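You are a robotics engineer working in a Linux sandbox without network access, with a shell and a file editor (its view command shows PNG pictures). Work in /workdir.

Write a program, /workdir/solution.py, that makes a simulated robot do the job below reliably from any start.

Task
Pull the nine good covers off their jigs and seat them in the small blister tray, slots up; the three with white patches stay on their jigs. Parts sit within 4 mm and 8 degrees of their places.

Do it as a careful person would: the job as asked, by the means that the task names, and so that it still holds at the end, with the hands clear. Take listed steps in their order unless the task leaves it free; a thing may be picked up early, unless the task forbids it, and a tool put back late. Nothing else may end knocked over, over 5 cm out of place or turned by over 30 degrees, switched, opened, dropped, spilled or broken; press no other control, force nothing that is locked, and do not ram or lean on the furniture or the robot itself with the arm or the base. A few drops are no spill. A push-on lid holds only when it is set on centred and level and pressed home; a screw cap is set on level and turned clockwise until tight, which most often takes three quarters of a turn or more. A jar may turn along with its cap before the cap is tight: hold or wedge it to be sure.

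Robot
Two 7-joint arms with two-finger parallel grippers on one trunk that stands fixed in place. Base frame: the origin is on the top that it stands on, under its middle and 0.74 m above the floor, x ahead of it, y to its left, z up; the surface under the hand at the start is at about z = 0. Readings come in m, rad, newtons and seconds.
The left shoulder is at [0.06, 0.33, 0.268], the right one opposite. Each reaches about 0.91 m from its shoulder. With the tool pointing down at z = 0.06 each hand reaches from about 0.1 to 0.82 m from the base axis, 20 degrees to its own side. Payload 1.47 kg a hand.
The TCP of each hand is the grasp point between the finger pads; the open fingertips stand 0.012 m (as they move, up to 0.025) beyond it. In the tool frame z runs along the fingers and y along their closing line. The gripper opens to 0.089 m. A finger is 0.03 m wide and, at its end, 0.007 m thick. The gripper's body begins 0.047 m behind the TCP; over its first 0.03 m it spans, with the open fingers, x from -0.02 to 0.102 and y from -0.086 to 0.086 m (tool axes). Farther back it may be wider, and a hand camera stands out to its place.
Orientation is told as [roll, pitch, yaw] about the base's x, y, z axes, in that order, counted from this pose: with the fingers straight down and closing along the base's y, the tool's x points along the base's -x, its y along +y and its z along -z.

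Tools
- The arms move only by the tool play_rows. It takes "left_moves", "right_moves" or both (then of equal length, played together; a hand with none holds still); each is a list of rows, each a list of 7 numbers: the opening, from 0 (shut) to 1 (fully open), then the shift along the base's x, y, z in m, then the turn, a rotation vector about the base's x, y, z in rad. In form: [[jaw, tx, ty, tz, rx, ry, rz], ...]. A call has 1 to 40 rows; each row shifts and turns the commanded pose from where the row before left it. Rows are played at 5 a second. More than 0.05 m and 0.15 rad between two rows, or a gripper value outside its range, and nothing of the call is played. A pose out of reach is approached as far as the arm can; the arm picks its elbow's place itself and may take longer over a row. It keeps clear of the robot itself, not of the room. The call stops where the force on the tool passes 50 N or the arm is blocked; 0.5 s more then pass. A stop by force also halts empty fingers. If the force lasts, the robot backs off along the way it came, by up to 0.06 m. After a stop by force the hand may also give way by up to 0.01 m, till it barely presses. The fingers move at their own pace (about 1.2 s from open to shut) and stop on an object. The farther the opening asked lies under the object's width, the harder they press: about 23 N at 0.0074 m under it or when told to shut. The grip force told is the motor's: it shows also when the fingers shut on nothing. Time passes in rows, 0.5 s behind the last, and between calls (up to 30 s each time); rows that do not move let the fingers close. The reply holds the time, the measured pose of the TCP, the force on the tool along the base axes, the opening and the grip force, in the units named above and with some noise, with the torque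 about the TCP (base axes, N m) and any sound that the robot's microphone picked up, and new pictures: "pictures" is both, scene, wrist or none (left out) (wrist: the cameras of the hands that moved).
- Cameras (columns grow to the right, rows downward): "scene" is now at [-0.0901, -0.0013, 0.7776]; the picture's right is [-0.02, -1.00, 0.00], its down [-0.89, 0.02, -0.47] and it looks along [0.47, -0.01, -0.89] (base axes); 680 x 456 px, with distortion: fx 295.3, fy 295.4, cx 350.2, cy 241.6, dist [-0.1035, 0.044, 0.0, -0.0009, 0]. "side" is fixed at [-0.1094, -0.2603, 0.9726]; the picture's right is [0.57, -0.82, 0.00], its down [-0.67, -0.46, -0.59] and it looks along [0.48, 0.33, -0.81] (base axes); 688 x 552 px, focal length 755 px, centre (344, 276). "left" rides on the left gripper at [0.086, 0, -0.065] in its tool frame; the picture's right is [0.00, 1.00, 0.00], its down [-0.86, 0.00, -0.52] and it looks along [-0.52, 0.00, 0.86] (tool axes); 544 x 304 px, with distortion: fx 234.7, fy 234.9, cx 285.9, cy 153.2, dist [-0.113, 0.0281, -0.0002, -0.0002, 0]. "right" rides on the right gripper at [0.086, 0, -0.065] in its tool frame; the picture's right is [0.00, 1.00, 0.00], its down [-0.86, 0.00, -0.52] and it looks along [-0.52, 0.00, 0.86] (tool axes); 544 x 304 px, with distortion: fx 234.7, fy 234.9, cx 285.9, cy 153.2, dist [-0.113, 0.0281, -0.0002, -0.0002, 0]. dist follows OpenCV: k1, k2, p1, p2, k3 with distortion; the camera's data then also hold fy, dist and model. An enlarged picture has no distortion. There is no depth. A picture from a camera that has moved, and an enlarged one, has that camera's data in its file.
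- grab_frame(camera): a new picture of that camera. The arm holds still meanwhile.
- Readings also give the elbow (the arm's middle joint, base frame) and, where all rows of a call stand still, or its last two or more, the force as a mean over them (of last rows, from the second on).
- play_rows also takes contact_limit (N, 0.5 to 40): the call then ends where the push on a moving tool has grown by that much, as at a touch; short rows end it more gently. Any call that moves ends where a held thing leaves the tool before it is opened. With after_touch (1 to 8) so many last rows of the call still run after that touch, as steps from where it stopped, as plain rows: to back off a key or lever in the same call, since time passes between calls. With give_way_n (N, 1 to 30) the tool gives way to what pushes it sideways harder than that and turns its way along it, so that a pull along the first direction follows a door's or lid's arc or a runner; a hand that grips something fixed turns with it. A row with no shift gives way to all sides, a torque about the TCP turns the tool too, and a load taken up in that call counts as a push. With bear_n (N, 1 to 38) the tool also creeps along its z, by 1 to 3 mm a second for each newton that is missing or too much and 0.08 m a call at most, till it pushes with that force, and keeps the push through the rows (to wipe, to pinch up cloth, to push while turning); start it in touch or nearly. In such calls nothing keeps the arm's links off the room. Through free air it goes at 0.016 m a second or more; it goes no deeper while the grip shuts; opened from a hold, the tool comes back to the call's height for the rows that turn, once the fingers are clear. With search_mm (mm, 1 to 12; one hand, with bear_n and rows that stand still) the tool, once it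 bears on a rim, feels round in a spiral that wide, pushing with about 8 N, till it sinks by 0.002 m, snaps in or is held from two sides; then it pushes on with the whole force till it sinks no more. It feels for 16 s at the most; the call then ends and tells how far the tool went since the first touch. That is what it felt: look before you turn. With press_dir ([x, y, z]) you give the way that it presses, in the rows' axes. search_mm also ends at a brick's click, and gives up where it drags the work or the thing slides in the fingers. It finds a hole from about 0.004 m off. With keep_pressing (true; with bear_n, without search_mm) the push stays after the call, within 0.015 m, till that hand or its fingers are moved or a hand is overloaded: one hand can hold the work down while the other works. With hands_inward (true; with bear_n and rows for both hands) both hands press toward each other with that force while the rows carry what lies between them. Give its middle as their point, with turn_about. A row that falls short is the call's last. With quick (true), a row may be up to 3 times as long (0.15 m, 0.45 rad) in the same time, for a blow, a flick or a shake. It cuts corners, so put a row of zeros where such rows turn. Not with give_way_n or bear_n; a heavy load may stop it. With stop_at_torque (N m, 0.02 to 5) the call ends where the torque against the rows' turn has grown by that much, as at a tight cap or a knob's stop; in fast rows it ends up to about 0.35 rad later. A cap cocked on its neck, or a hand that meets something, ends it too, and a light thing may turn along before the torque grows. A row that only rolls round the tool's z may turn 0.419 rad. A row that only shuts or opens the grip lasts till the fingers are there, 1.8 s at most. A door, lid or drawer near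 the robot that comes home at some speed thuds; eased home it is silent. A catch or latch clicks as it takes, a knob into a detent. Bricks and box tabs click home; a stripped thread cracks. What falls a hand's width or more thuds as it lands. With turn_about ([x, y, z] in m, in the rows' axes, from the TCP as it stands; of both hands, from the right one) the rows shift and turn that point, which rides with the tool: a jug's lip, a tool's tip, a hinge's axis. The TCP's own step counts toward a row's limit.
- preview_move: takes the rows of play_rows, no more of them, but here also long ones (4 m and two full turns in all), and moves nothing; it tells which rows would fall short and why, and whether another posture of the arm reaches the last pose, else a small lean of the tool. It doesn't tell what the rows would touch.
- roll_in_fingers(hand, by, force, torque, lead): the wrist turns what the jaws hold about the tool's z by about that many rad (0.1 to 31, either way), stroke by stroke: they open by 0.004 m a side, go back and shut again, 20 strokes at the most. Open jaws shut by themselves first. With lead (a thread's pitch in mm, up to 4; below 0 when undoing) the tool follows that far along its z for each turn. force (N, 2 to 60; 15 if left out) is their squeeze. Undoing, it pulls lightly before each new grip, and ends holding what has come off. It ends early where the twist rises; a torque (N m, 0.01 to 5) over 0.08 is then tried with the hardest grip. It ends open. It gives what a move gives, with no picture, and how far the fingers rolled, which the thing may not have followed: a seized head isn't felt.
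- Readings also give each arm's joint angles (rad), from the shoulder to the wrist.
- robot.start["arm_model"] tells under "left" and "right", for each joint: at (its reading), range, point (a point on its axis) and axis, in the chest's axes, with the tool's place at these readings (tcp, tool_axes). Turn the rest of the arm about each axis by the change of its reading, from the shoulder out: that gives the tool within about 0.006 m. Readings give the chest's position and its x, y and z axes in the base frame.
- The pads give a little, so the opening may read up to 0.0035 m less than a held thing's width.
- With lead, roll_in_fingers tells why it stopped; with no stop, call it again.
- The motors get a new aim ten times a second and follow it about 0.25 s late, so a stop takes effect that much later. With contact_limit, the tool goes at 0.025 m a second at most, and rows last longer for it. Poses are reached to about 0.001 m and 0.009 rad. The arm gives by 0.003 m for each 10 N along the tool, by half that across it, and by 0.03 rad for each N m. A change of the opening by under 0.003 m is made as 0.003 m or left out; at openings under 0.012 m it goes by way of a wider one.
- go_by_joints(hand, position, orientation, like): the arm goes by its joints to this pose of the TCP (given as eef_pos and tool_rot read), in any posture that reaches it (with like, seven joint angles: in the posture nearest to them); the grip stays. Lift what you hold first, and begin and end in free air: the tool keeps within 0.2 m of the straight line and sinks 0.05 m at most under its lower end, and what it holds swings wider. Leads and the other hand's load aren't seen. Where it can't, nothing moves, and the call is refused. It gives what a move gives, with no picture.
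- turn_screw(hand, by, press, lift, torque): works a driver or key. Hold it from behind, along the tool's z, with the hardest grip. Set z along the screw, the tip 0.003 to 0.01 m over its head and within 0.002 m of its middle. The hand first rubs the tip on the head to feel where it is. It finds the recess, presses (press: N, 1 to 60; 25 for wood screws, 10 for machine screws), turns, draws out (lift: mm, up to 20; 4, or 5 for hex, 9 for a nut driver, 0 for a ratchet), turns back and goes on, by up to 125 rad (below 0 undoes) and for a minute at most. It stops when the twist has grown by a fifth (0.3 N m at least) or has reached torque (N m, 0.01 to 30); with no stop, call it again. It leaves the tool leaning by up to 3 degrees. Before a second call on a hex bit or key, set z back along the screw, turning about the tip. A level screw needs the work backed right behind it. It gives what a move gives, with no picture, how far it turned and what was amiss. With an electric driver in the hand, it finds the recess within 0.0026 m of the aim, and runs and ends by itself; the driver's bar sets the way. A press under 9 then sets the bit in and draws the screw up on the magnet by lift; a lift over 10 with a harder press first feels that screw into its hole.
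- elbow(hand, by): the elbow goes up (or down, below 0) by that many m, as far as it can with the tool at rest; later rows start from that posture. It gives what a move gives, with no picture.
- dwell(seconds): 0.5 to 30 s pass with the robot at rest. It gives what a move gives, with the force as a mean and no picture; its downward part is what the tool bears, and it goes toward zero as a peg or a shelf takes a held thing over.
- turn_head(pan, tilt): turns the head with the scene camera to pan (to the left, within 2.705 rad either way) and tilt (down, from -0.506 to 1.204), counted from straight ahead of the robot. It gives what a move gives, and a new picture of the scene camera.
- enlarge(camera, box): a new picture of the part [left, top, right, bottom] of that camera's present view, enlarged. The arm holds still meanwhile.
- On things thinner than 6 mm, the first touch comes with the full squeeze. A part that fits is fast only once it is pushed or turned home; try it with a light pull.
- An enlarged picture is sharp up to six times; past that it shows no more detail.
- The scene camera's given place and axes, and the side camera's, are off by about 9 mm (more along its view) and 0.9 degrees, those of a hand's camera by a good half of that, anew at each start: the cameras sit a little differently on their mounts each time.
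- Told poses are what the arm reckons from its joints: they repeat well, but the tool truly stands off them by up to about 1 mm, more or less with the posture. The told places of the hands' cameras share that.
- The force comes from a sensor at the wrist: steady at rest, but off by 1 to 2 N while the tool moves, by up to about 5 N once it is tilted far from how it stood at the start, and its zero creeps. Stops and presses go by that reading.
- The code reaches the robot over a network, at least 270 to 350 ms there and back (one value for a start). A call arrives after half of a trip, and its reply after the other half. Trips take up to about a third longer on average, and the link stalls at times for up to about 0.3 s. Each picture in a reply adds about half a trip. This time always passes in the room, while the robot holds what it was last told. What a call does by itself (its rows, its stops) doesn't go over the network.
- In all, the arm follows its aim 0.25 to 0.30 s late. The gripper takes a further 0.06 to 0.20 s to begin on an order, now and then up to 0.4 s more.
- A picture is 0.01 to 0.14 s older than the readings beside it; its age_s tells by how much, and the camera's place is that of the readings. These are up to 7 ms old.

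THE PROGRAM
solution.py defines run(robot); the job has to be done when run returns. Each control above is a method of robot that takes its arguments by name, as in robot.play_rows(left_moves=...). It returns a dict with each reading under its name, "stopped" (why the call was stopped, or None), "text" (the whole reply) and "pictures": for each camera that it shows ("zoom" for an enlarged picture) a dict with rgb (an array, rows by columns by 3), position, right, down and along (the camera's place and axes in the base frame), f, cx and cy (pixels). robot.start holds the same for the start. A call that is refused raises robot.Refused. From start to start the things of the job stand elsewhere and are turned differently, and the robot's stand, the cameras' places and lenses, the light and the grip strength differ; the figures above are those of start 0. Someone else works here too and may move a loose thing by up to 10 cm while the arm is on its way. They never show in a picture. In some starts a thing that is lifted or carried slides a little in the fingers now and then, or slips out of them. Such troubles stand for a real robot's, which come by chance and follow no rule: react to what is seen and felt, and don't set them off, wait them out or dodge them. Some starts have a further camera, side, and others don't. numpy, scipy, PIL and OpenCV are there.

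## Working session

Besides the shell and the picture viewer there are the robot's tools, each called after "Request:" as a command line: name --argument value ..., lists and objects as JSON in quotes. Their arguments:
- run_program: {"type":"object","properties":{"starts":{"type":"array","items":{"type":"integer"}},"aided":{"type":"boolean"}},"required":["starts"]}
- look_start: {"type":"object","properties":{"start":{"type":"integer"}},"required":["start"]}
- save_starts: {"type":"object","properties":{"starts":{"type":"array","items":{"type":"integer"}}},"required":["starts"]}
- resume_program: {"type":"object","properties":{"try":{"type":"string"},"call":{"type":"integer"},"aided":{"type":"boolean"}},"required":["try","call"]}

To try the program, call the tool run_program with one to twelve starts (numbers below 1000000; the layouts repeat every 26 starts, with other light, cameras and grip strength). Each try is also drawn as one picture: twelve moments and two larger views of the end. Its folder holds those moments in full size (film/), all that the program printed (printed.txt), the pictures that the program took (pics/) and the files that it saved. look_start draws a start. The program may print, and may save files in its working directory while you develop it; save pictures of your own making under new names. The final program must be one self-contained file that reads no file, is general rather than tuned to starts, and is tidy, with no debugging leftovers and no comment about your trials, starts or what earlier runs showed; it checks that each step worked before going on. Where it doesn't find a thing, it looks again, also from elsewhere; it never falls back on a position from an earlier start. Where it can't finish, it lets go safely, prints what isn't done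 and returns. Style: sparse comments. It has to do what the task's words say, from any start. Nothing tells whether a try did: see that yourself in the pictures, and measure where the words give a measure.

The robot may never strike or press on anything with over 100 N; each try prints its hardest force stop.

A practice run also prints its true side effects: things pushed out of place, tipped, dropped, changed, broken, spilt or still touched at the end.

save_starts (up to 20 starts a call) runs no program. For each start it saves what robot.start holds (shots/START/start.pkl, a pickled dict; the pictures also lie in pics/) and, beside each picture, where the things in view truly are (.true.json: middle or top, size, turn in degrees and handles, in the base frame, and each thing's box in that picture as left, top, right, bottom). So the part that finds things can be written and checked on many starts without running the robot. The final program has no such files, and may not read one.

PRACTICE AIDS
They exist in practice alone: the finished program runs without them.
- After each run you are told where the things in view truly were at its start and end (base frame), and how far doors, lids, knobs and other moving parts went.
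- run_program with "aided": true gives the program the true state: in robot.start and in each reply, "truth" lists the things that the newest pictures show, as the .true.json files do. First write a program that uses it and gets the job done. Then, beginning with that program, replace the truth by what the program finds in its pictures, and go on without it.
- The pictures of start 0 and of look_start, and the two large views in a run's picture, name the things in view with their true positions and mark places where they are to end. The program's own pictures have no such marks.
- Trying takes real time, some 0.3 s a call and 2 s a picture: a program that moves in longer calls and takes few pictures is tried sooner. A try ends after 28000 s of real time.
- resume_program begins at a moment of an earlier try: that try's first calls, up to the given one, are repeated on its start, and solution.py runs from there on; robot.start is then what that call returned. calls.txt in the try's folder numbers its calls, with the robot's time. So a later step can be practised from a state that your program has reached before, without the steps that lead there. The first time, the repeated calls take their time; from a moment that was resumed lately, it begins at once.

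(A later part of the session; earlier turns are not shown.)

View /workdir/pics/scenes0.png

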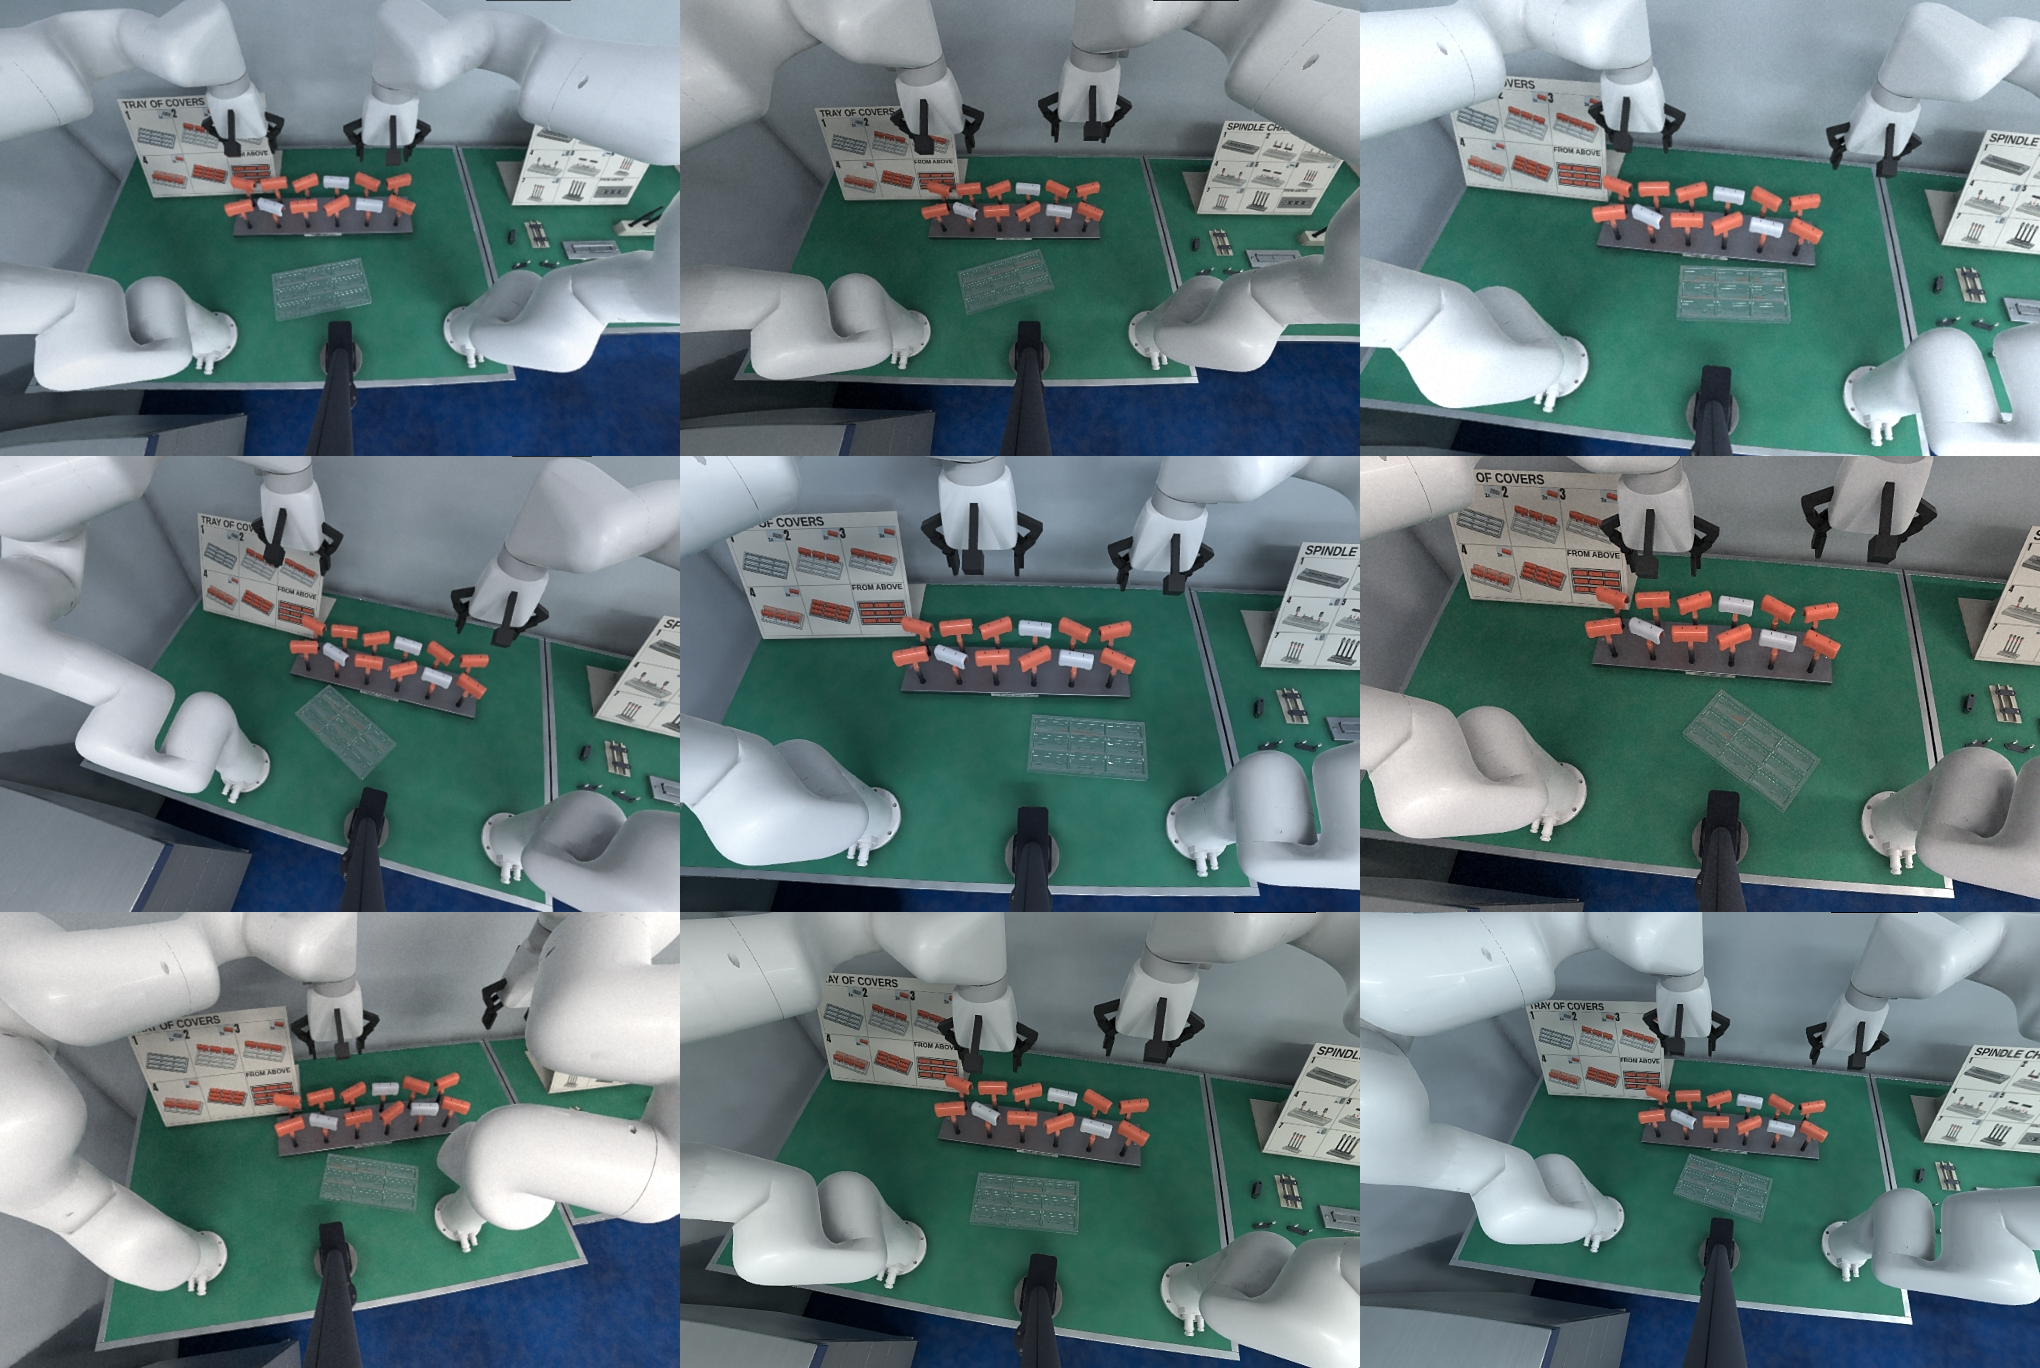

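View /workdir/pics/scenes2.png

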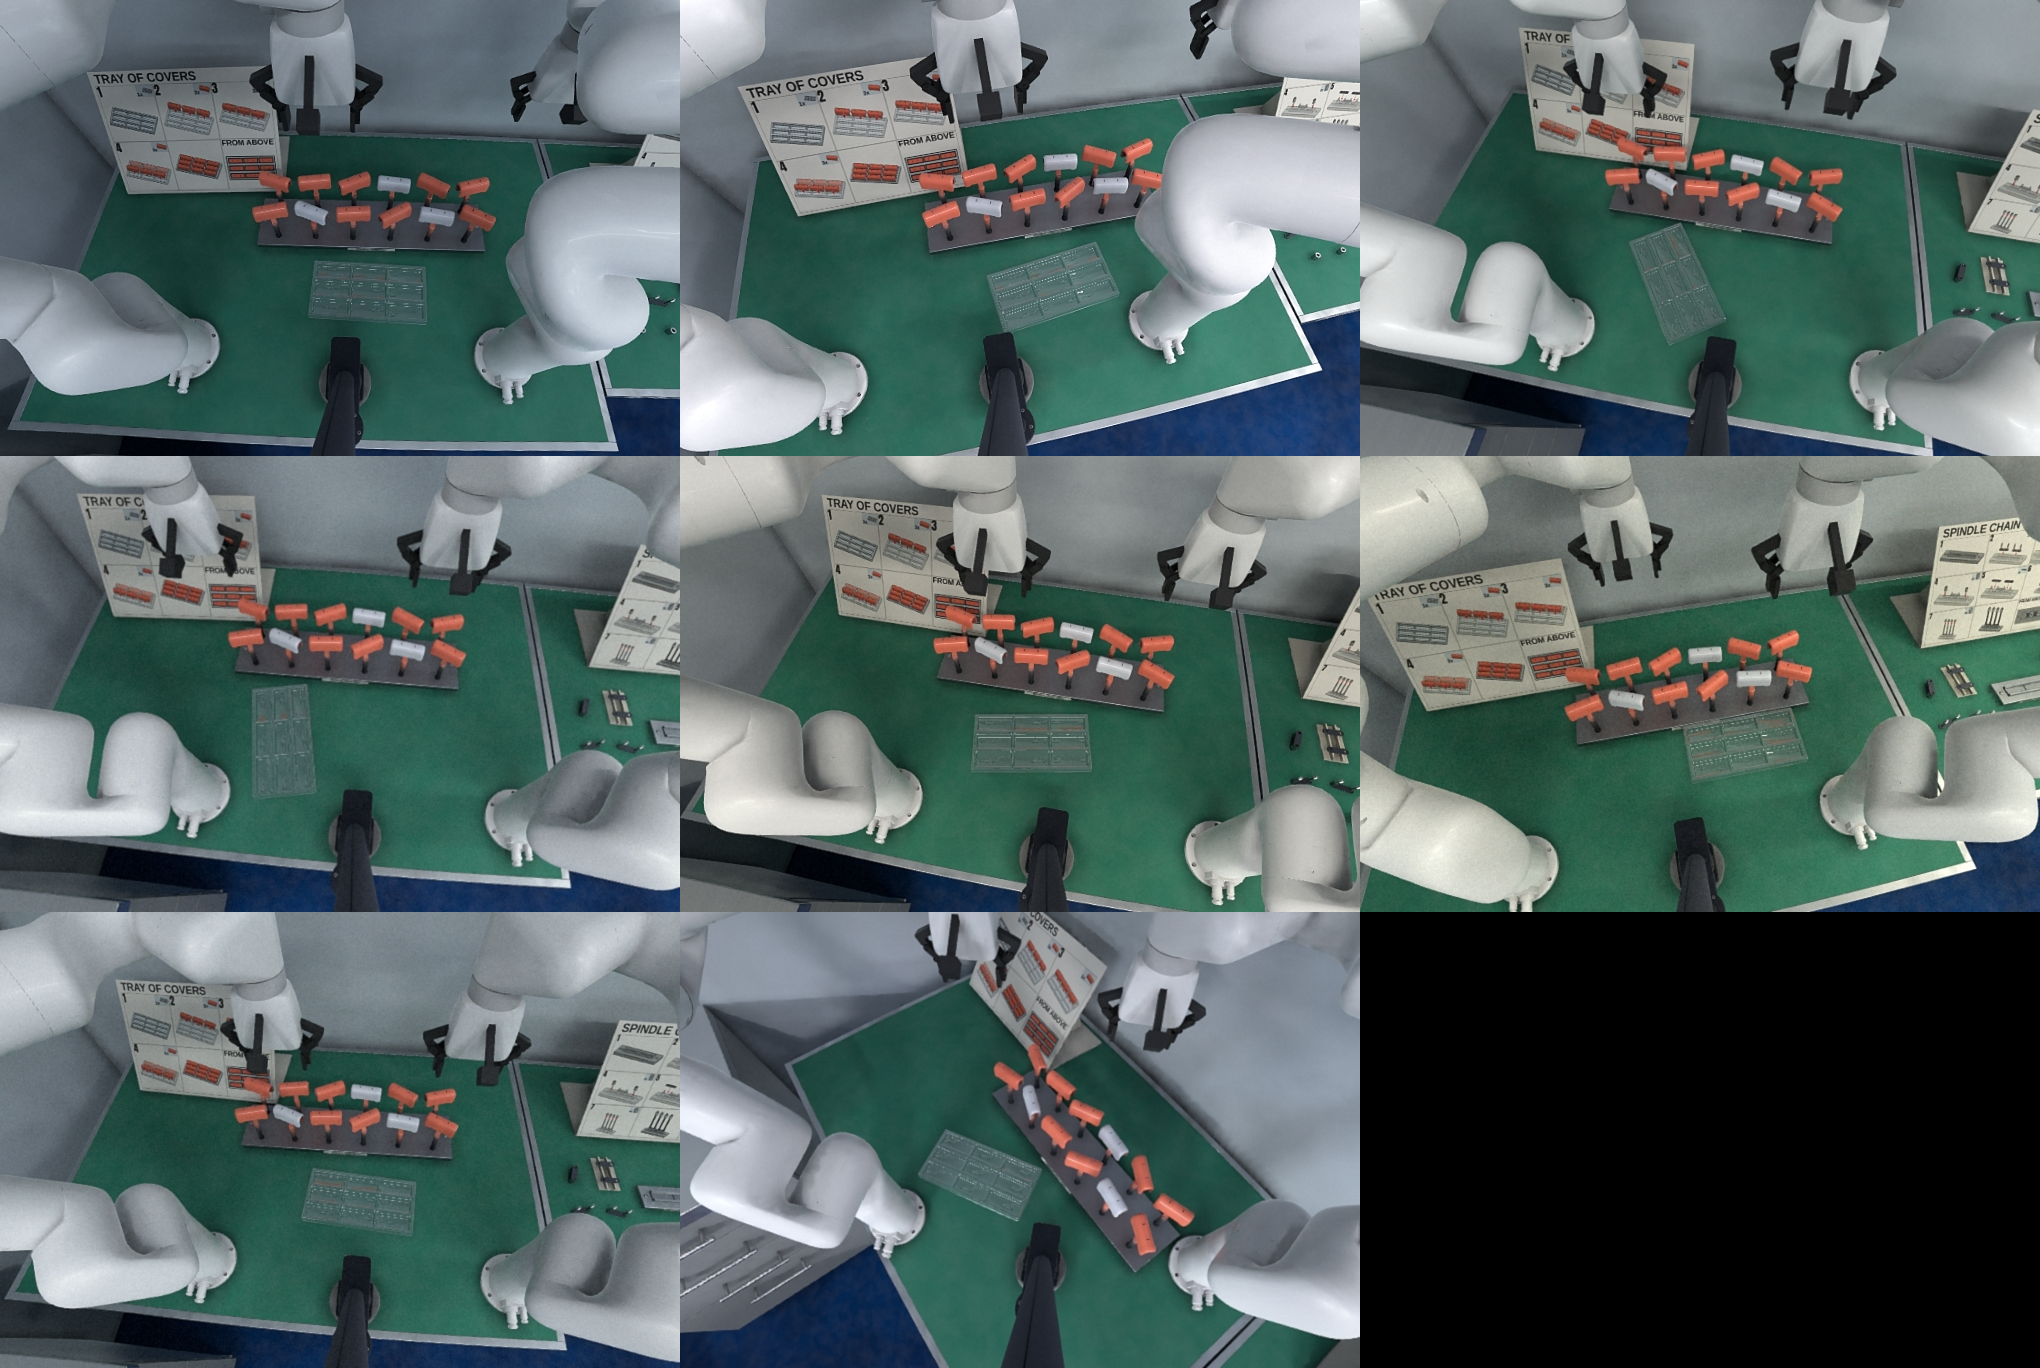

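```bash
cd /workdir; cat > tools/base.py <<'E'
import numpy as np, cv2, pickle
from scipy.spatial.transform import Rotation as Rot
R0=np.diag([-1.,1.,-1.])
class A:
    def __init__(s,robot):
        s.r=robot; s.last=robot.start
        s.p={h:np.array(robot.start[h+'_eef_pos']) for h in('left','right')}
        s.R={h:Rot.from_euler('xyz',robot.start[h+'_tool_rot']) for h in('left','right')}
        s.j={'left':1.,'right':1.}
    def go(s,h,p=None,rpy=None,jaw=None,step=0.04,hold=1,**kw):
        p=s.p[h] if p is None else np.array(p,float)
        R=s.R[h] if rpy is None else (rpy if isinstance(rpy,Rot) else Rot.from_euler('xyz',rpy))
        if jaw is not None: s.j[h]=jaw
        d=p-s.p[h]; w=(R*s.R[h].inv()).as_rotvec()
        n=int(max(1,np.ceil(np.linalg.norm(d)/step),np.ceil(np.linalg.norm(w)/0.14)))
        rows=[[s.j[h],*(d/n),*(w/n)]]*n+[[s.j[h],0,0,0,0,0,0]]*hold
        rows=[[float(x) for x in r] for r in rows]
        kw.setdefault('pictures','none')
        o=s.r.play_rows(**{h+'_moves':rows},**kw); s.last=o
        s.p[h]=p;s.R[h]=R
        if o['stopped']:
            s.p[h]=np.array(o[h+'_eef_pos']); s.R[h]=Rot.from_euler('xyz',o[h+'_tool_rot'])
        print(h,np.round(p,4),'->',o[h+'_eef_pos'],o[h+'_tool_rot'],'F',o[h+'_force'],'op',o[h+'_opening'],o[h+'_grip_force'],'t',o['t'],o['stopped'])
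        return o
E
cat tools/base.py > solution.py; cat >> solution.py <<'E'
def run(robot):
    a=A(robot)
    print([k for k in dir(robot) if not k.startswith('_')])
    print(robot.start.get('truth'))
    o=robot.enlarge(camera='scene',box=[260,240,385,335]); print(o['text']); print({k:v for k,v in o['pictures']['zoom'].items() if k!='rgb'})
    o=robot.enlarge(camera='scene',box=[110,90,290,210])
    a.go('right',[0.35,-0.3,0.3])
    o=a.go('left',[0.22,0.054,0.2],[0,0,0.1745],pictures='wrist'); print(o['text'])
    o=robot.enlarge(camera='left',box=[136,0,436,170])
    o=a.go('left',[0.19,0.054,0.1],pictures='wrist')
    o=robot.enlarge(camera='left',box=[186,50,386,170])
    o=a.go('left',[0.187,0.054,0.05],pictures='wrist')
    o=robot.enlarge(camera='left',box=[186,80,386,200])
    o=a.go('left',[0.2,0.054,0.25])
    o=a.go('left',[0.38,0.094,0.25],[0,0,0.087])
    o=a.go('left',[0.38,0.094,0.17],[0,0,0.087],pictures='wrist')
    o=robot.enlarge(camera='left',box=[186,60,386,200])
    o=a.go('left',[0.38,0.094,0.19],[0,0,0.087+1.57],pictures='wrist')
    o=robot.enlarge(camera='left',box=[186,40,386,200])
    o=a.go('left',[0.38,0.094,0.25],[0,0,0.087],pictures='both')
E
```

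```text
(no output)
```

Request:
run_program --starts '[0]' --aided true

```text
start 0: the program ran to its end; ended at 27 s after 16 calls; force stops 0; side effects: none; picture: runs/003_start0/film.png
truly, at the start (base frame, m): small blister tray middle [0.187, 0.054, 0.008], turned -80.0 degrees; good cover middle [0.38, 0.27, 0.124], turned -76.0 degrees; good cover middle [0.38, 0.094, 0.124], turned -85.0 degrees; good cover middle [0.38, 0.006, 0.124], turned -59.0 degrees; good cover middle [0.38, -0.17, 0.124], turned -117.0 degrees; good cover middle [0.46, 0.27, 0.124], turned -108.0 degrees; good cover middle [0.46, 0.182, 0.124], turned -82.0 degrees; good cover middle [0.46, 0.094, 0.124], turned -64.0 degrees; good cover middle [0.46, -0.082, 0.124], turned -120.0 degrees; good cover middle [0.46, -0.17, 0.124], turned -73.0 degrees; patchy cover middle [0.38, 0.182, 0.124], turned -112.0 degrees; patchy cover middle [0.38, -0.082, 0.124], turned -99.0 degrees; trial jig middle [0.46, 0.182, 0.086], turned -82.0 degrees; trial jig middle [0.38, 0.182, 0.086], turned -112.0 degrees; trial jig middle [0.38, -0.082, 0.086], turned -99.0 degrees; trial jig middle [0.46, 0.27, 0.086], turned -108.0 degrees
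truly, at the end (base frame, m): small blister tray middle [0.187, 0.054, 0.008], turned -80.0 degrees; good cover middle [0.38, 0.27, 0.124], turned -76.0 degrees; good cover middle [0.38, 0.094, 0.124], turned -85.0 degrees; good cover middle [0.38, 0.006, 0.124], turned -59.0 degrees; good cover middle [0.38, -0.17, 0.124], turned -117.0 degrees; good cover middle [0.46, 0.27, 0.124], turned -108.0 degrees; good cover middle [0.46, 0.182, 0.124], turned -82.0 degrees; good cover middle [0.46, 0.094, 0.124], turned -64.0 degrees; good cover middle [0.46, -0.082, 0.124], turned -120.0 degrees; good cover middle [0.46, -0.17, 0.124], turned -73.0 degrees; trial jig middle [0.38, 0.094, 0.086], turned -85.0 degrees; patchy cover middle [0.38, 0.182, 0.124], turned -112.0 degrees; trial jig middle [0.46, 0.094, 0.086], turned -64.0 degrees; trial jig middle [0.38, 0.006, 0.086], turned -59.0 degrees; trial jig middle [0.38, 0.182, 0.086], turned -112.0 degrees; patchy cover middle [0.46, 0.006, 0.124], turned -96.0 degrees
0.066, 0.02, 0.1], 'yaw': -112.0, 'tilt': 0, 'foot_top_z': [0.036, 0.136]}, {'name': 'trial jig', 'centre': [0.38, -0.082, 0.086], 'size': [0.066, 0.02, 0.1], 'yaw': -99.0, 'tilt': 0, 'foot_top_z': [0.036, 0.136]}, {'name': 'trial jig', 'centre': [0.46, 0.27, 0.086], 'size': [0.066, 0.02, 0.1], 'yaw': -108.0, 'tilt': 0, 'foot_top_z': [0.036, 0.136]}]
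4.71 times; it has an f, cx and cy of its own
{'position': array([-0.0901, -0.0013,  0.7776]), 'right': array([-0.0186, -0.9998,  0.    ]), 'down': array([-0.8851,  0.0164, -0.465 ]), 'along': array([ 0.465 , -0.0086, -0.8853]), 'f': 1390.1, 'cx': 473.3, 'cy': 7.6, 'age_s': 0.035}
right [ 0.35 -0.3   0.3 ] -> [0.3495, -0.3001, 0.2993] [0.0, 0.002, 0.002] F [0.0, 0.1, 0.0] op 0.0888 0.1 t 3.4 None
left [0.22  0.054 0.2  ] -> [0.2189, 0.0541, 0.2001] [0.003, -0.003, 0.174] F [0.3, 0.3, 0.3] op 0.0888 0.0 t 6.0 None
t: 6.0
left_eef_pos: [0.2189, 0.0541, 0.2001]
left_tool_rot: [0.003, -0.003, 0.174]
left_force: [0.3, 0.3, 0.3]
left_wrist_torque: [-0.04, 0.06, 0.0]
left_opening: 0.0888
left_grip_force: 0.0
left_joint angles: [1.257, -0.503, -0.19, 2.587, -0.11, 1.056, -1.822]
left_elbow: [0.0399, 0.424, 0.5501]
right_eef_pos: [0.3496, -0.2999, 0.2993]
right_tool_rot: [0.0, 0.0, 0.002]
right_force: [-0.1, 0.1, -0.1]
right_wrist_torque: [-0.01, -0.02, 0.0]
right_opening: 0.0888
right_grip_force: 0.0
right_joint angles: [0.646, -0.717, -0.391, 2.398, -0.257, 1.429, -2.763]
right_elbow: [-0.0531, -0.44, 0.521]
left joints allow a turn about the tool's z of: [2.094, -5.934]
chest position: [-0.0, 0.0001, 0.268]
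chest axes: [[1.0, 0.0, 0.0], [0.0, 1.0, 0.0], [0.0, 0.0, 1.0]]
head pan, tilt: [-0.019, 1.087]
left [0.19  0.054 0.1  ] -> [0.1894, 0.0536, 0.1007] [0.0, -0.002, 0.175] F [0.1, 0.2, -0.1] op 0.0888 0.2 t 8.6 None
left [0.187 0.054 0.05 ] -> [0.1868, 0.0537, 0.0506] [0.0, 0.0, 0.176] F [0.1, -0.2, 0.4] op 0.0888 0.0 t 10.8 None
left [0.2   0.054 0.25 ] -> [0.1994, 0.0546, 0.2501] [-0.002, -0.002, 0.175] F [-0.2, 0.0, -0.2] op 0.0888 0.1 t 13.9 None
left [0.38  0.094 0.25 ] -> [0.3799, 0.094, 0.25] [0.0, 0.002, 0.087] F [0.3, 0.4, 0.3] op 0.0888 0.0 t 16.2 None
left [0.38  0.094 0.17 ] -> [0.3795, 0.0938, 0.1709] [0.002, 0.002, 0.087] F [0.3, 0.0, 0.5] op 0.0888 0.1 t 17.9 None
left [0.38  0.094 0.19 ] -> [0.3799, 0.0941, 0.1908] [0.0, 0.002, 1.655] F [-0.1, 0.2, 0.2] op 0.0888 0.0 t 22.2 None
left [0.38  0.094 0.25 ] -> [0.3798, 0.0942, 0.2504] [-0.004, -0.002, 0.087] F [0.6, -0.2, 0.2] op 0.0888 0.0 t 26.4 None
```

```bash
cd /workdir; ls runs/003_start0 runs/003_start0/*/; head -c 1500 runs/003_start0/printed.txt; cat runs/003_start0/calls.txt; python3 -c "
import cv2,glob
for f in sorted(glob.glob('runs/003_start0/pics/*.png')): print(f,cv2.imread(f).shape)"
```

```text
runs/003_start0:
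calls.txt
film
film.png
pics
printed.txt
solution.py

runs/003_start0/film/:
00_0s.png
01_0s.png
02_6s.png
03_6s.png
04_11s.png
05_11s.png
06_18s.png
07_18s.png
08_26s.png
09_26s.png
10_27s.png
11_27s.png

runs/003_start0/pics/:
000_left.json
000_left.png
000_right.json
000_right.png
000_scene.json
000_scene.png
000_side.json
000_side.png
001_zoom.json
001_zoom.png
002_zoom.json
002_zoom.png
004_left.json
004_left.png
006_zoom.json
006_zoom.png
007_left.json
007_left.png
008_zoom.json
008_zoom.png
009_left.json
009_left.png
010_zoom.json
010_zoom.png
014_left.json
014_left.png
016_zoom.json
016_zoom.png
017_left.json
017_left.png
018_zoom.json
018_zoom.png
019_left.json
019_left.png
019_scene.json
019_scene.png
['Refused', 'start']
[{'name': 'small blister tray', 'centre': [0.187, 0.054, 0.008], 'size': [0.258, 0.133, 0.015], 'yaw': -80.0, 'tilt': 0, 'foot_top_z': [0.0, 0.015]}, {'name': 'good cover', 'centre': [0.38, 0.27, 0.124], 'size': [0.072, 0.025, 0.031], 'yaw': -76.0, 'tilt': 0, 'foot_top_z': [0.108, 0.139]}, {'name': 'good cover', 'centre': [0.38, 0.094, 0.124], 'size': [0.072, 0.025, 0.031], 'yaw': -85.0, 'tilt': 0, 'foot_top_z': [0.108, 0.139]}, {'name': 'good cover', 'centre': [0.38, 0.006, 0.124], 'size': [0.072, 0.025, 0.031], 'yaw': -59.0, 'tilt': 0, 'foot_top_z': [0.108, 0.139]}, {'name': 'good cover', 'centre': [0.38, -0.17, 0.124], 'size': [0.072, 0.025, 0.031], 'yaw': -117.0, 'tilt': 0, 'foot_top_z': [0.108, 0.139]}, {'name': 'good cover', 'centre': [0.46, 0.27, 0.124], 'size': [0.072, 0.025, 0.031], 'yaw': -108.0, 'tilt': 0, 'foot_top_z': [0.108, 0.139]}, {'name': 'good cover', 'centre': [0.46, 0.182, 0.124], 'size': [0.072, 0.025, 0.031], 'yaw': -82.0, 'tilt': 0, 'foot_top_z': [0.108, 0.139]}, {'name': 'good cover', 'centre': [0.46, 0.094, 0.124], 'size':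 [0.072, 0.025, 0.031], 'yaw': -64.0, 'tilt': 0, 'foot_top_z': [0.108, 0.139]}, {'name': 'good cover', 'centre': [0.46, -0.082, 0.124], 'size': [0.072, 0.025, 0.031], 'yaw': -120.0, 'tilt': 0, 'foot_top_z': [0.108, 0.139]}, {'name': 'good cover', 'centre': [0.46, -0.17, 0.124], 'size': [0.072, 0.025, 0.031], 'yaw': -73.0, 'tilt': 0, 'foot_top_z': [0.108, 0.139]}, {'name': 'patchy cover', 'centre': [0.38, 0.182, 1 0.3 s enlarge
2 0.9 s enlarge
3 3.4 s play_rows
4 6.0 s play_rows
5 6.6 s enlarge
6 8.6 s play_rows
7 9.1 s enlarge
8 10.8 s play_rows
9 11.4 s enlarge
10 13.9 s play_rows
11 16.2 s play_rows
12 17.9 s play_rows
13 18.5 s enlarge
14 22.2 s play_rows
15 22.7 s enlarge
16 26.4 s play_rows
runs/003_start0/pics/000_left.png (304, 544, 3)
runs/003_start0/pics/000_right.png (304, 544, 3)
runs/003_start0/pics/000_scene.png (456, 680, 3)
runs/003_start0/pics/000_side.png (552, 688, 3)
runs/003_start0/pics/001_zoom.png (455, 680, 3)
runs/003_start0/pics/002_zoom.png (455, 680, 3)
runs/003_start0/pics/004_left.png (304, 544, 3)
runs/003_start0/pics/006_zoom.png (307, 544, 3)
runs/003_start0/pics/007_left.png (304, 544, 3)
runs/003_start0/pics/008_zoom.png (307, 544, 3)
runs/003_start0/pics/009_left.png (304, 544, 3)
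runs/003_start0/pics/010_zoom.png (307, 544, 3)
runs/003_start0/pics/014_left.png (304, 544, 3)
runs/003_start0/pics/016_zoom.png (307, 544, 3)
runs/003_start0/pics/017_left.png (304, 544, 3)
runs/003_start0/pics/018_zoom.png (307, 544, 3)
runs/003_start0/pics/019_left.png (304, 544, 3)
runs/003_start0/pics/019_scene.png (456, 680, 3)
```

View /workdir/runs/003_start0/film.png

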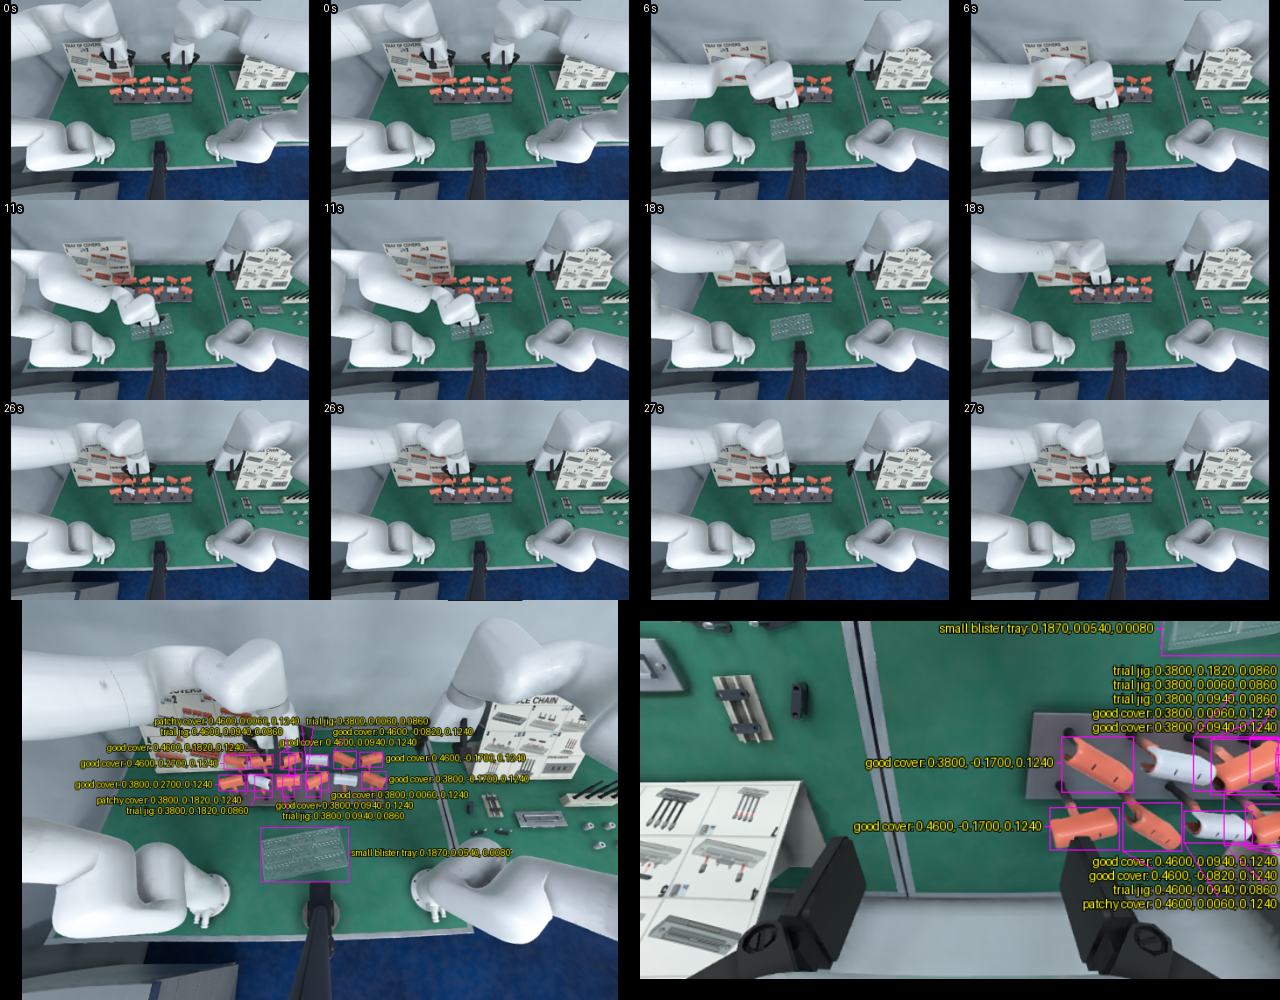

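```bash
cd /workdir; cat > tools/mont.py <<'E'
import sys,cv2,numpy as np
out,cols,sc=sys.argv[1],int(sys.argv[2]),float(sys.argv[3])
ims=[cv2.imread(f) for f in sys.argv[4:]]
ims=[cv2.resize(i,None,fx=sc,fy=sc,interpolation=cv2.INTER_CUBIC if sc>1 else cv2.INTER_AREA) for i in ims]
H=max(i.shape[0] for i in ims);W=max(i.shape[1] for i in ims)
rows=(len(ims)+cols-1)//cols
M=np.zeros((rows*H,cols*W,3),np.uint8)
for k,i in enumerate(ims):
    M[k//cols*H:k//cols*H+i.shape[0],k%cols*W:k%cols*W+i.shape[1]]=i
    cv2.putText(M,sys.argv[4+k].split('/')[-1],(k%cols*W+3,k//cols*H+12),0,0.4,(0,255,255),1)
cv2.imwrite(out,M)
E
P=runs/003_start0/pics; python3 tools/mont.py pics/m1.png 2 1.3 $P/001_zoom.png $P/002_zoom.png;  python3 tools/mont.py pics/m2.png 2 1.5 $P/004_left.png $P/006_zoom.png $P/007_left.png $P/008_zoom.png $P/009_left.png $P/010_zoom.png; python3 tools/mont.py pics/m3.png 2 1.5 $P/014_left.png $P/016_zoom.png $P/017_left.png $P/018_zoom.png
```

```text
(no output)
```

View /workdir/pics/m1.png

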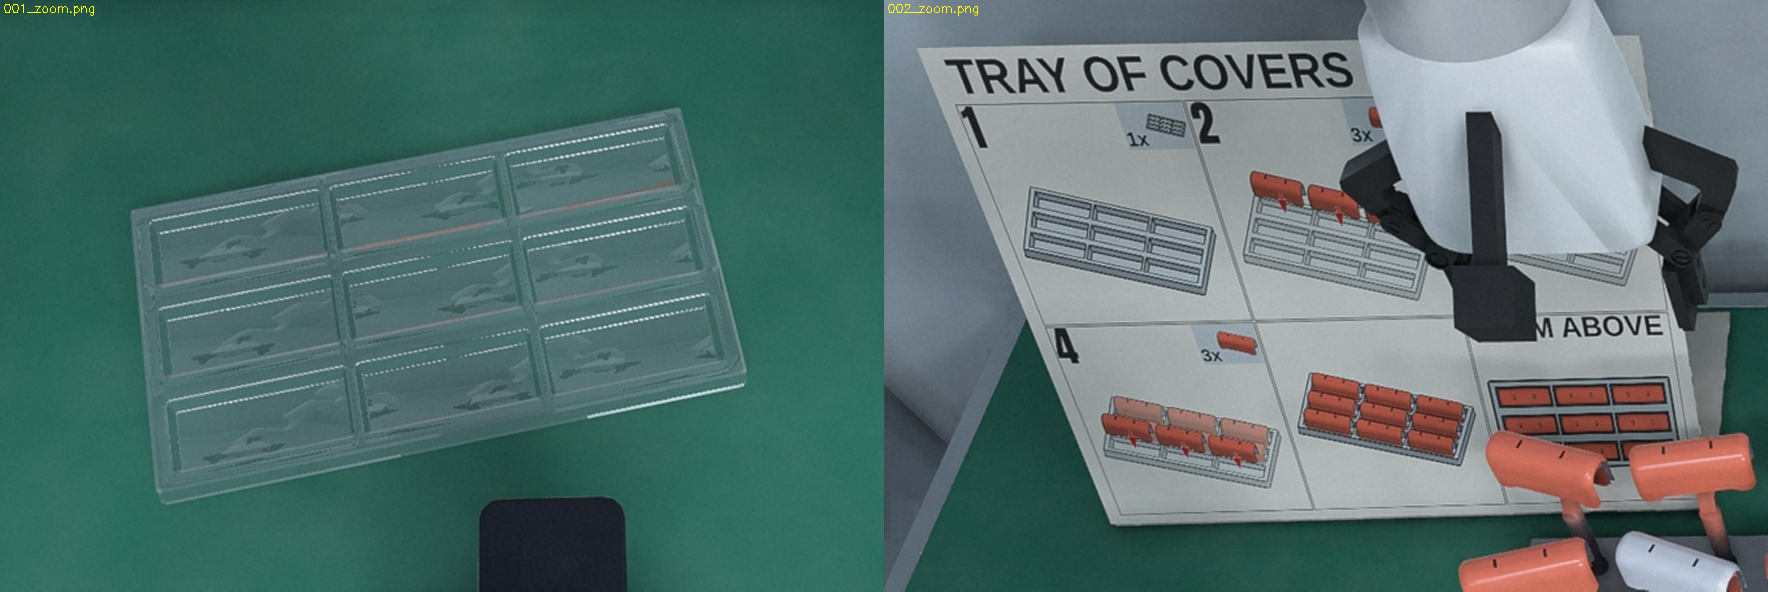

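View /workdir/pics/m2.png

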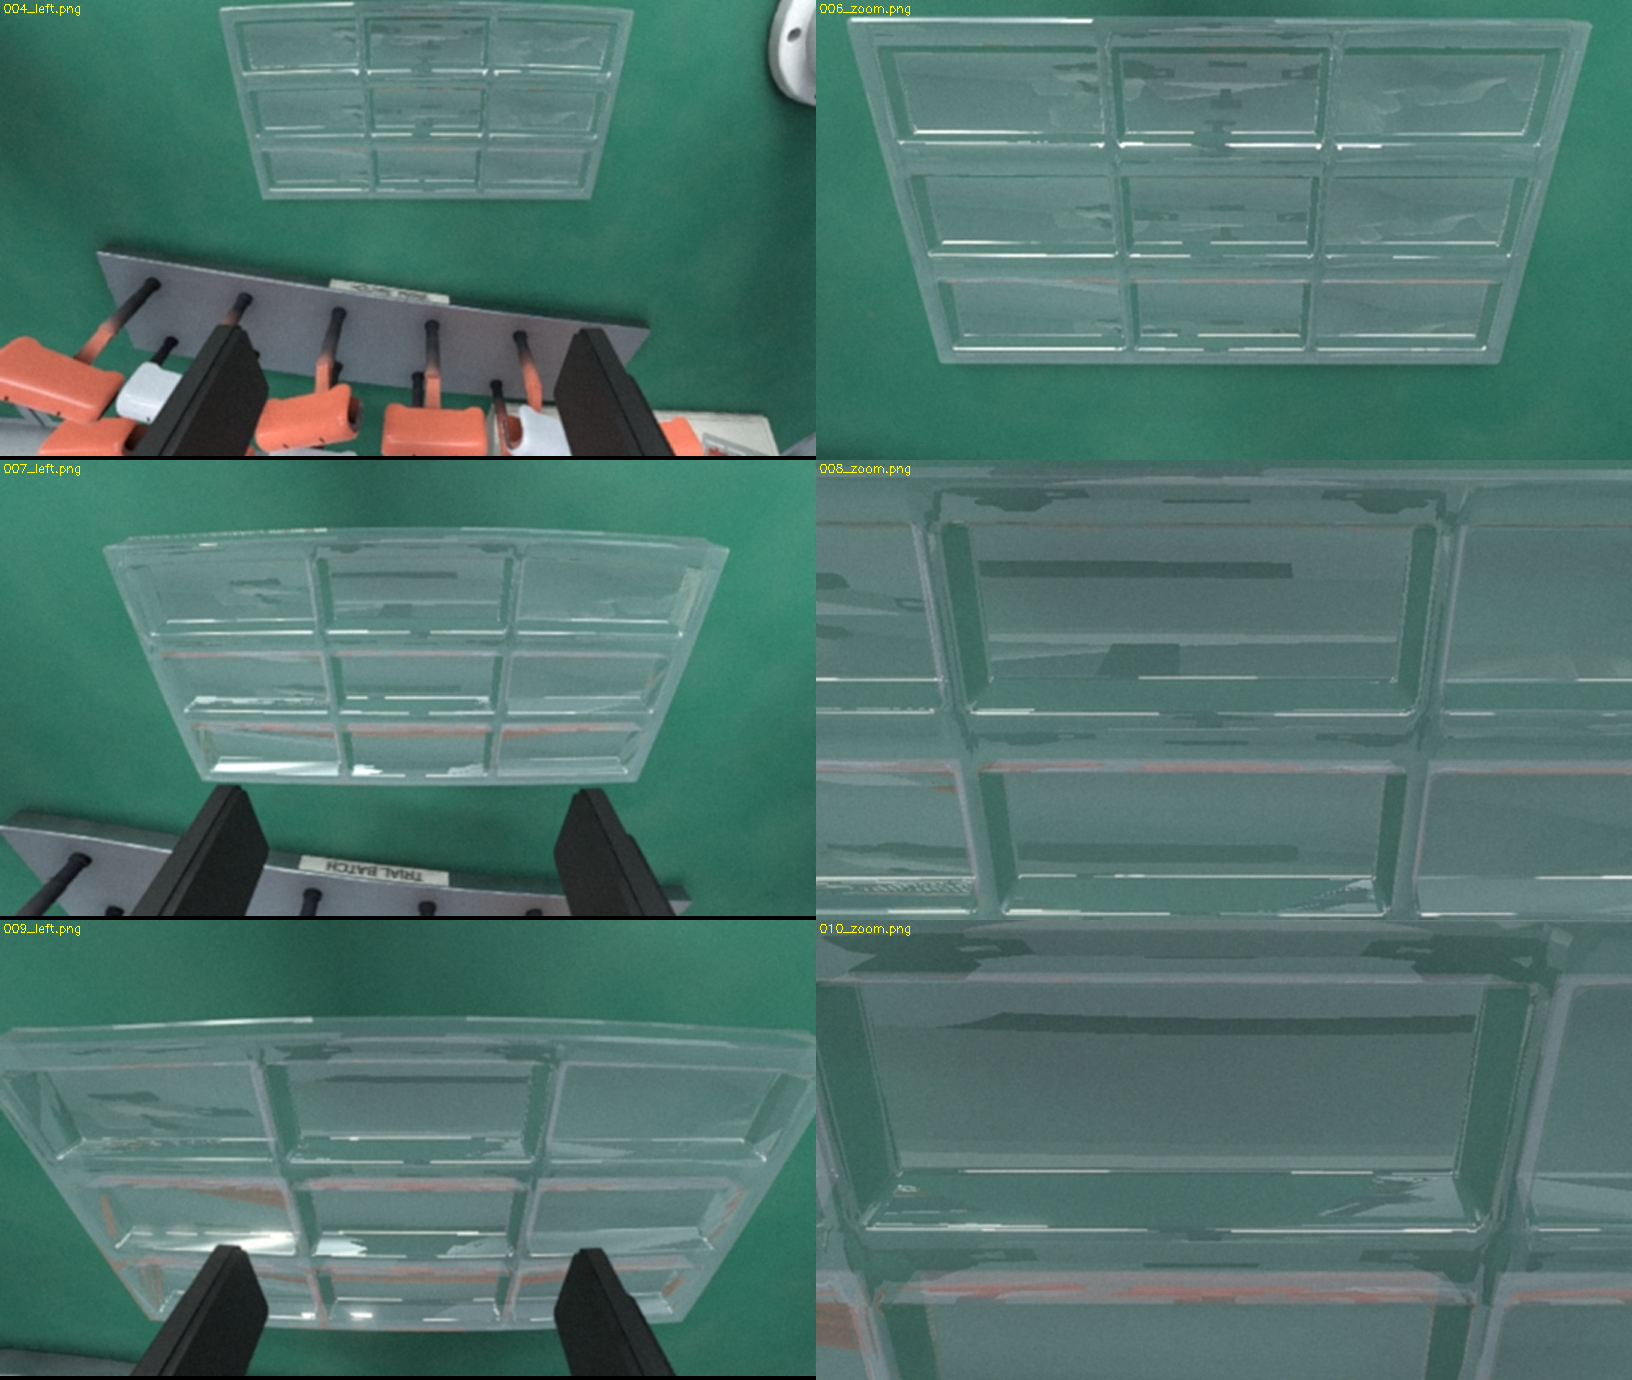

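View /workdir/pics/m3.png

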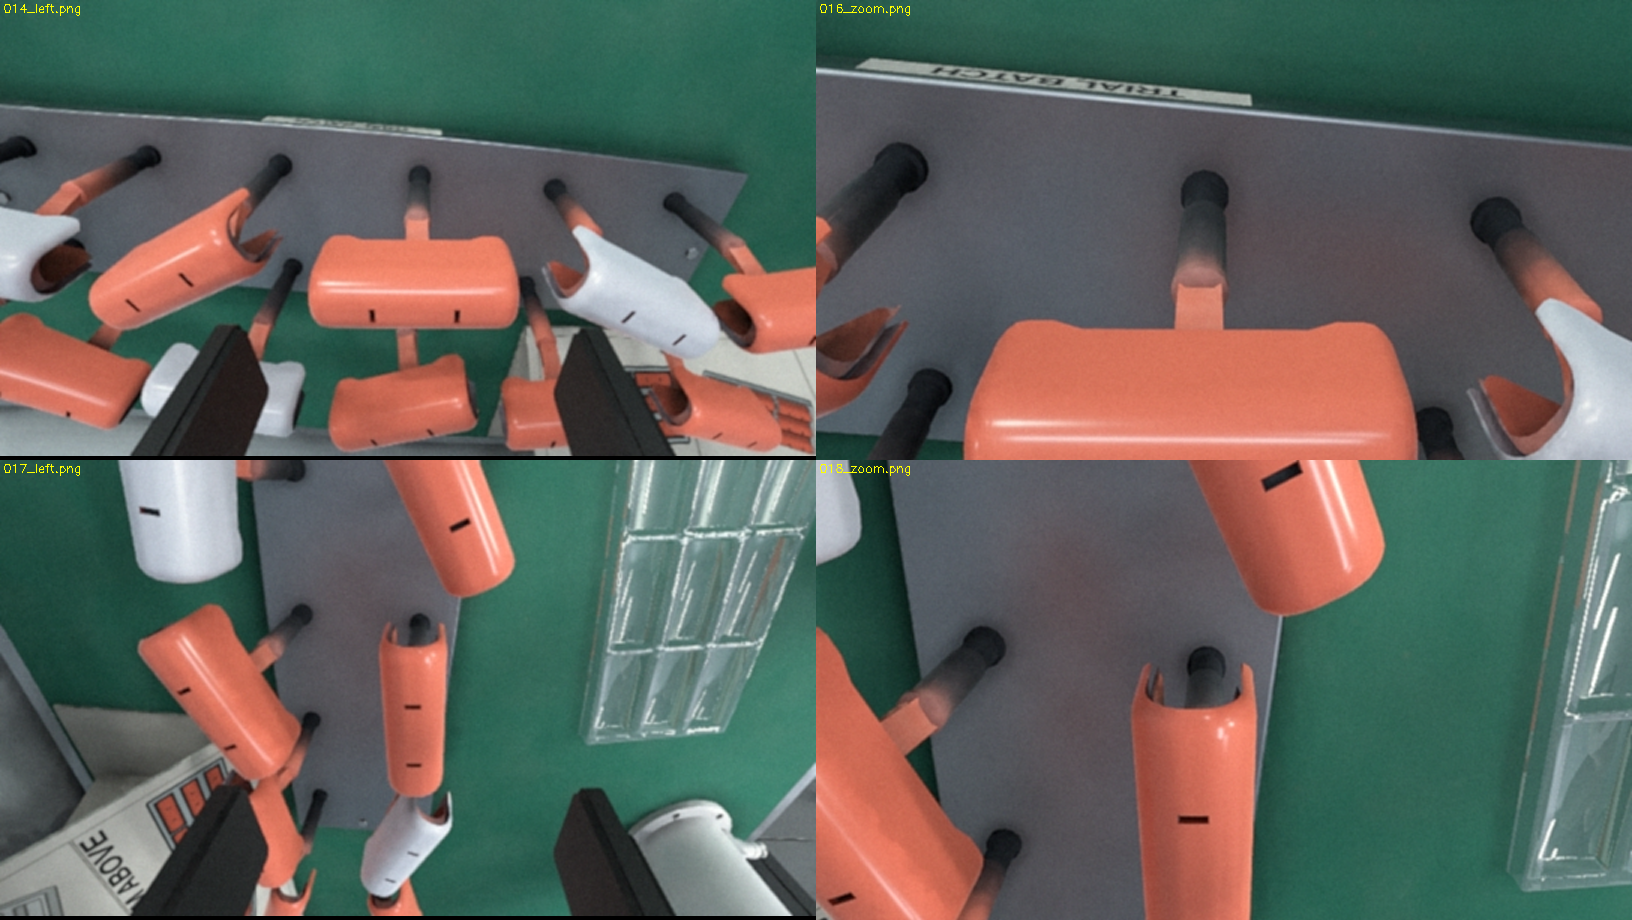

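```bash
cd /workdir; cat tools/base.py > solution.py; cat >> solution.py <<'E'
def tr(o):
    for t in o.get('truth') or []:
        if 'jig' in t['name'] or 'patchy' in t['name']: continue
        if abs(t['centre'][2]-0.124)<1e-4: continue
        print('   ',t)
def run(robot):
    a=A(robot)
    a.go('right',[0.3,-0.3,0.3])
    o=robot.enlarge(camera='scene',box=[210,135,290,195])
    a.go('left',[0.38,0.094,0.22],[0,0,np.radians(95)],jaw=0.5)
    o=a.go('left',[0.38,0.094,0.145],step=0.02,pictures='wrist',contact_limit=5)
    o=a.go('left',jaw=0.0,hold=2,pictures='wrist'); print(o['text'])
    for k in range(12):
        o=a.go('left',a.p['left']+[0,0,0.0015],hold=2)
    o=a.go('left',[0.38,0.094,0.2],step=0.01,pictures='both'); print(o['text']); tr(o)
    o=robot.enlarge(camera='left',box=[186,130,386,300])
    a.go('left',[0.187,0.054,0.2],[0,0,np.radians(100)])
    o=a.go('left',[0.187,0.054,0.075],pictures='both'); tr(o)
    o=a.go('left',[0.187,0.054,0.056],step=0.01,pictures='wrist'); tr(o)
    for k in range(16):
        o=a.go('left',a.p['left']+[0,0,-0.0015],hold=2)
        if o['left_force'][2]>12: break
    o=a.go('left',pictures='both');print(o['text']); tr(o)
    o=a.go('left',jaw=0.35,hold=2,pictures='wrist'); tr(o)
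    o=a.go('left',a.p['left']+[0,0,0.05],step=0.01,pictures='wrist'); tr(o)
    o=a.go('left',[0.38,0.094,0.2],[0,0,0.087],pictures='both'); tr(o)
    o=robot.enlarge(camera='left',box=[186,110,386,230])
    o=robot.enlarge(camera='scene',box=[260,240,385,335])
E
```

```text
(no output)
```

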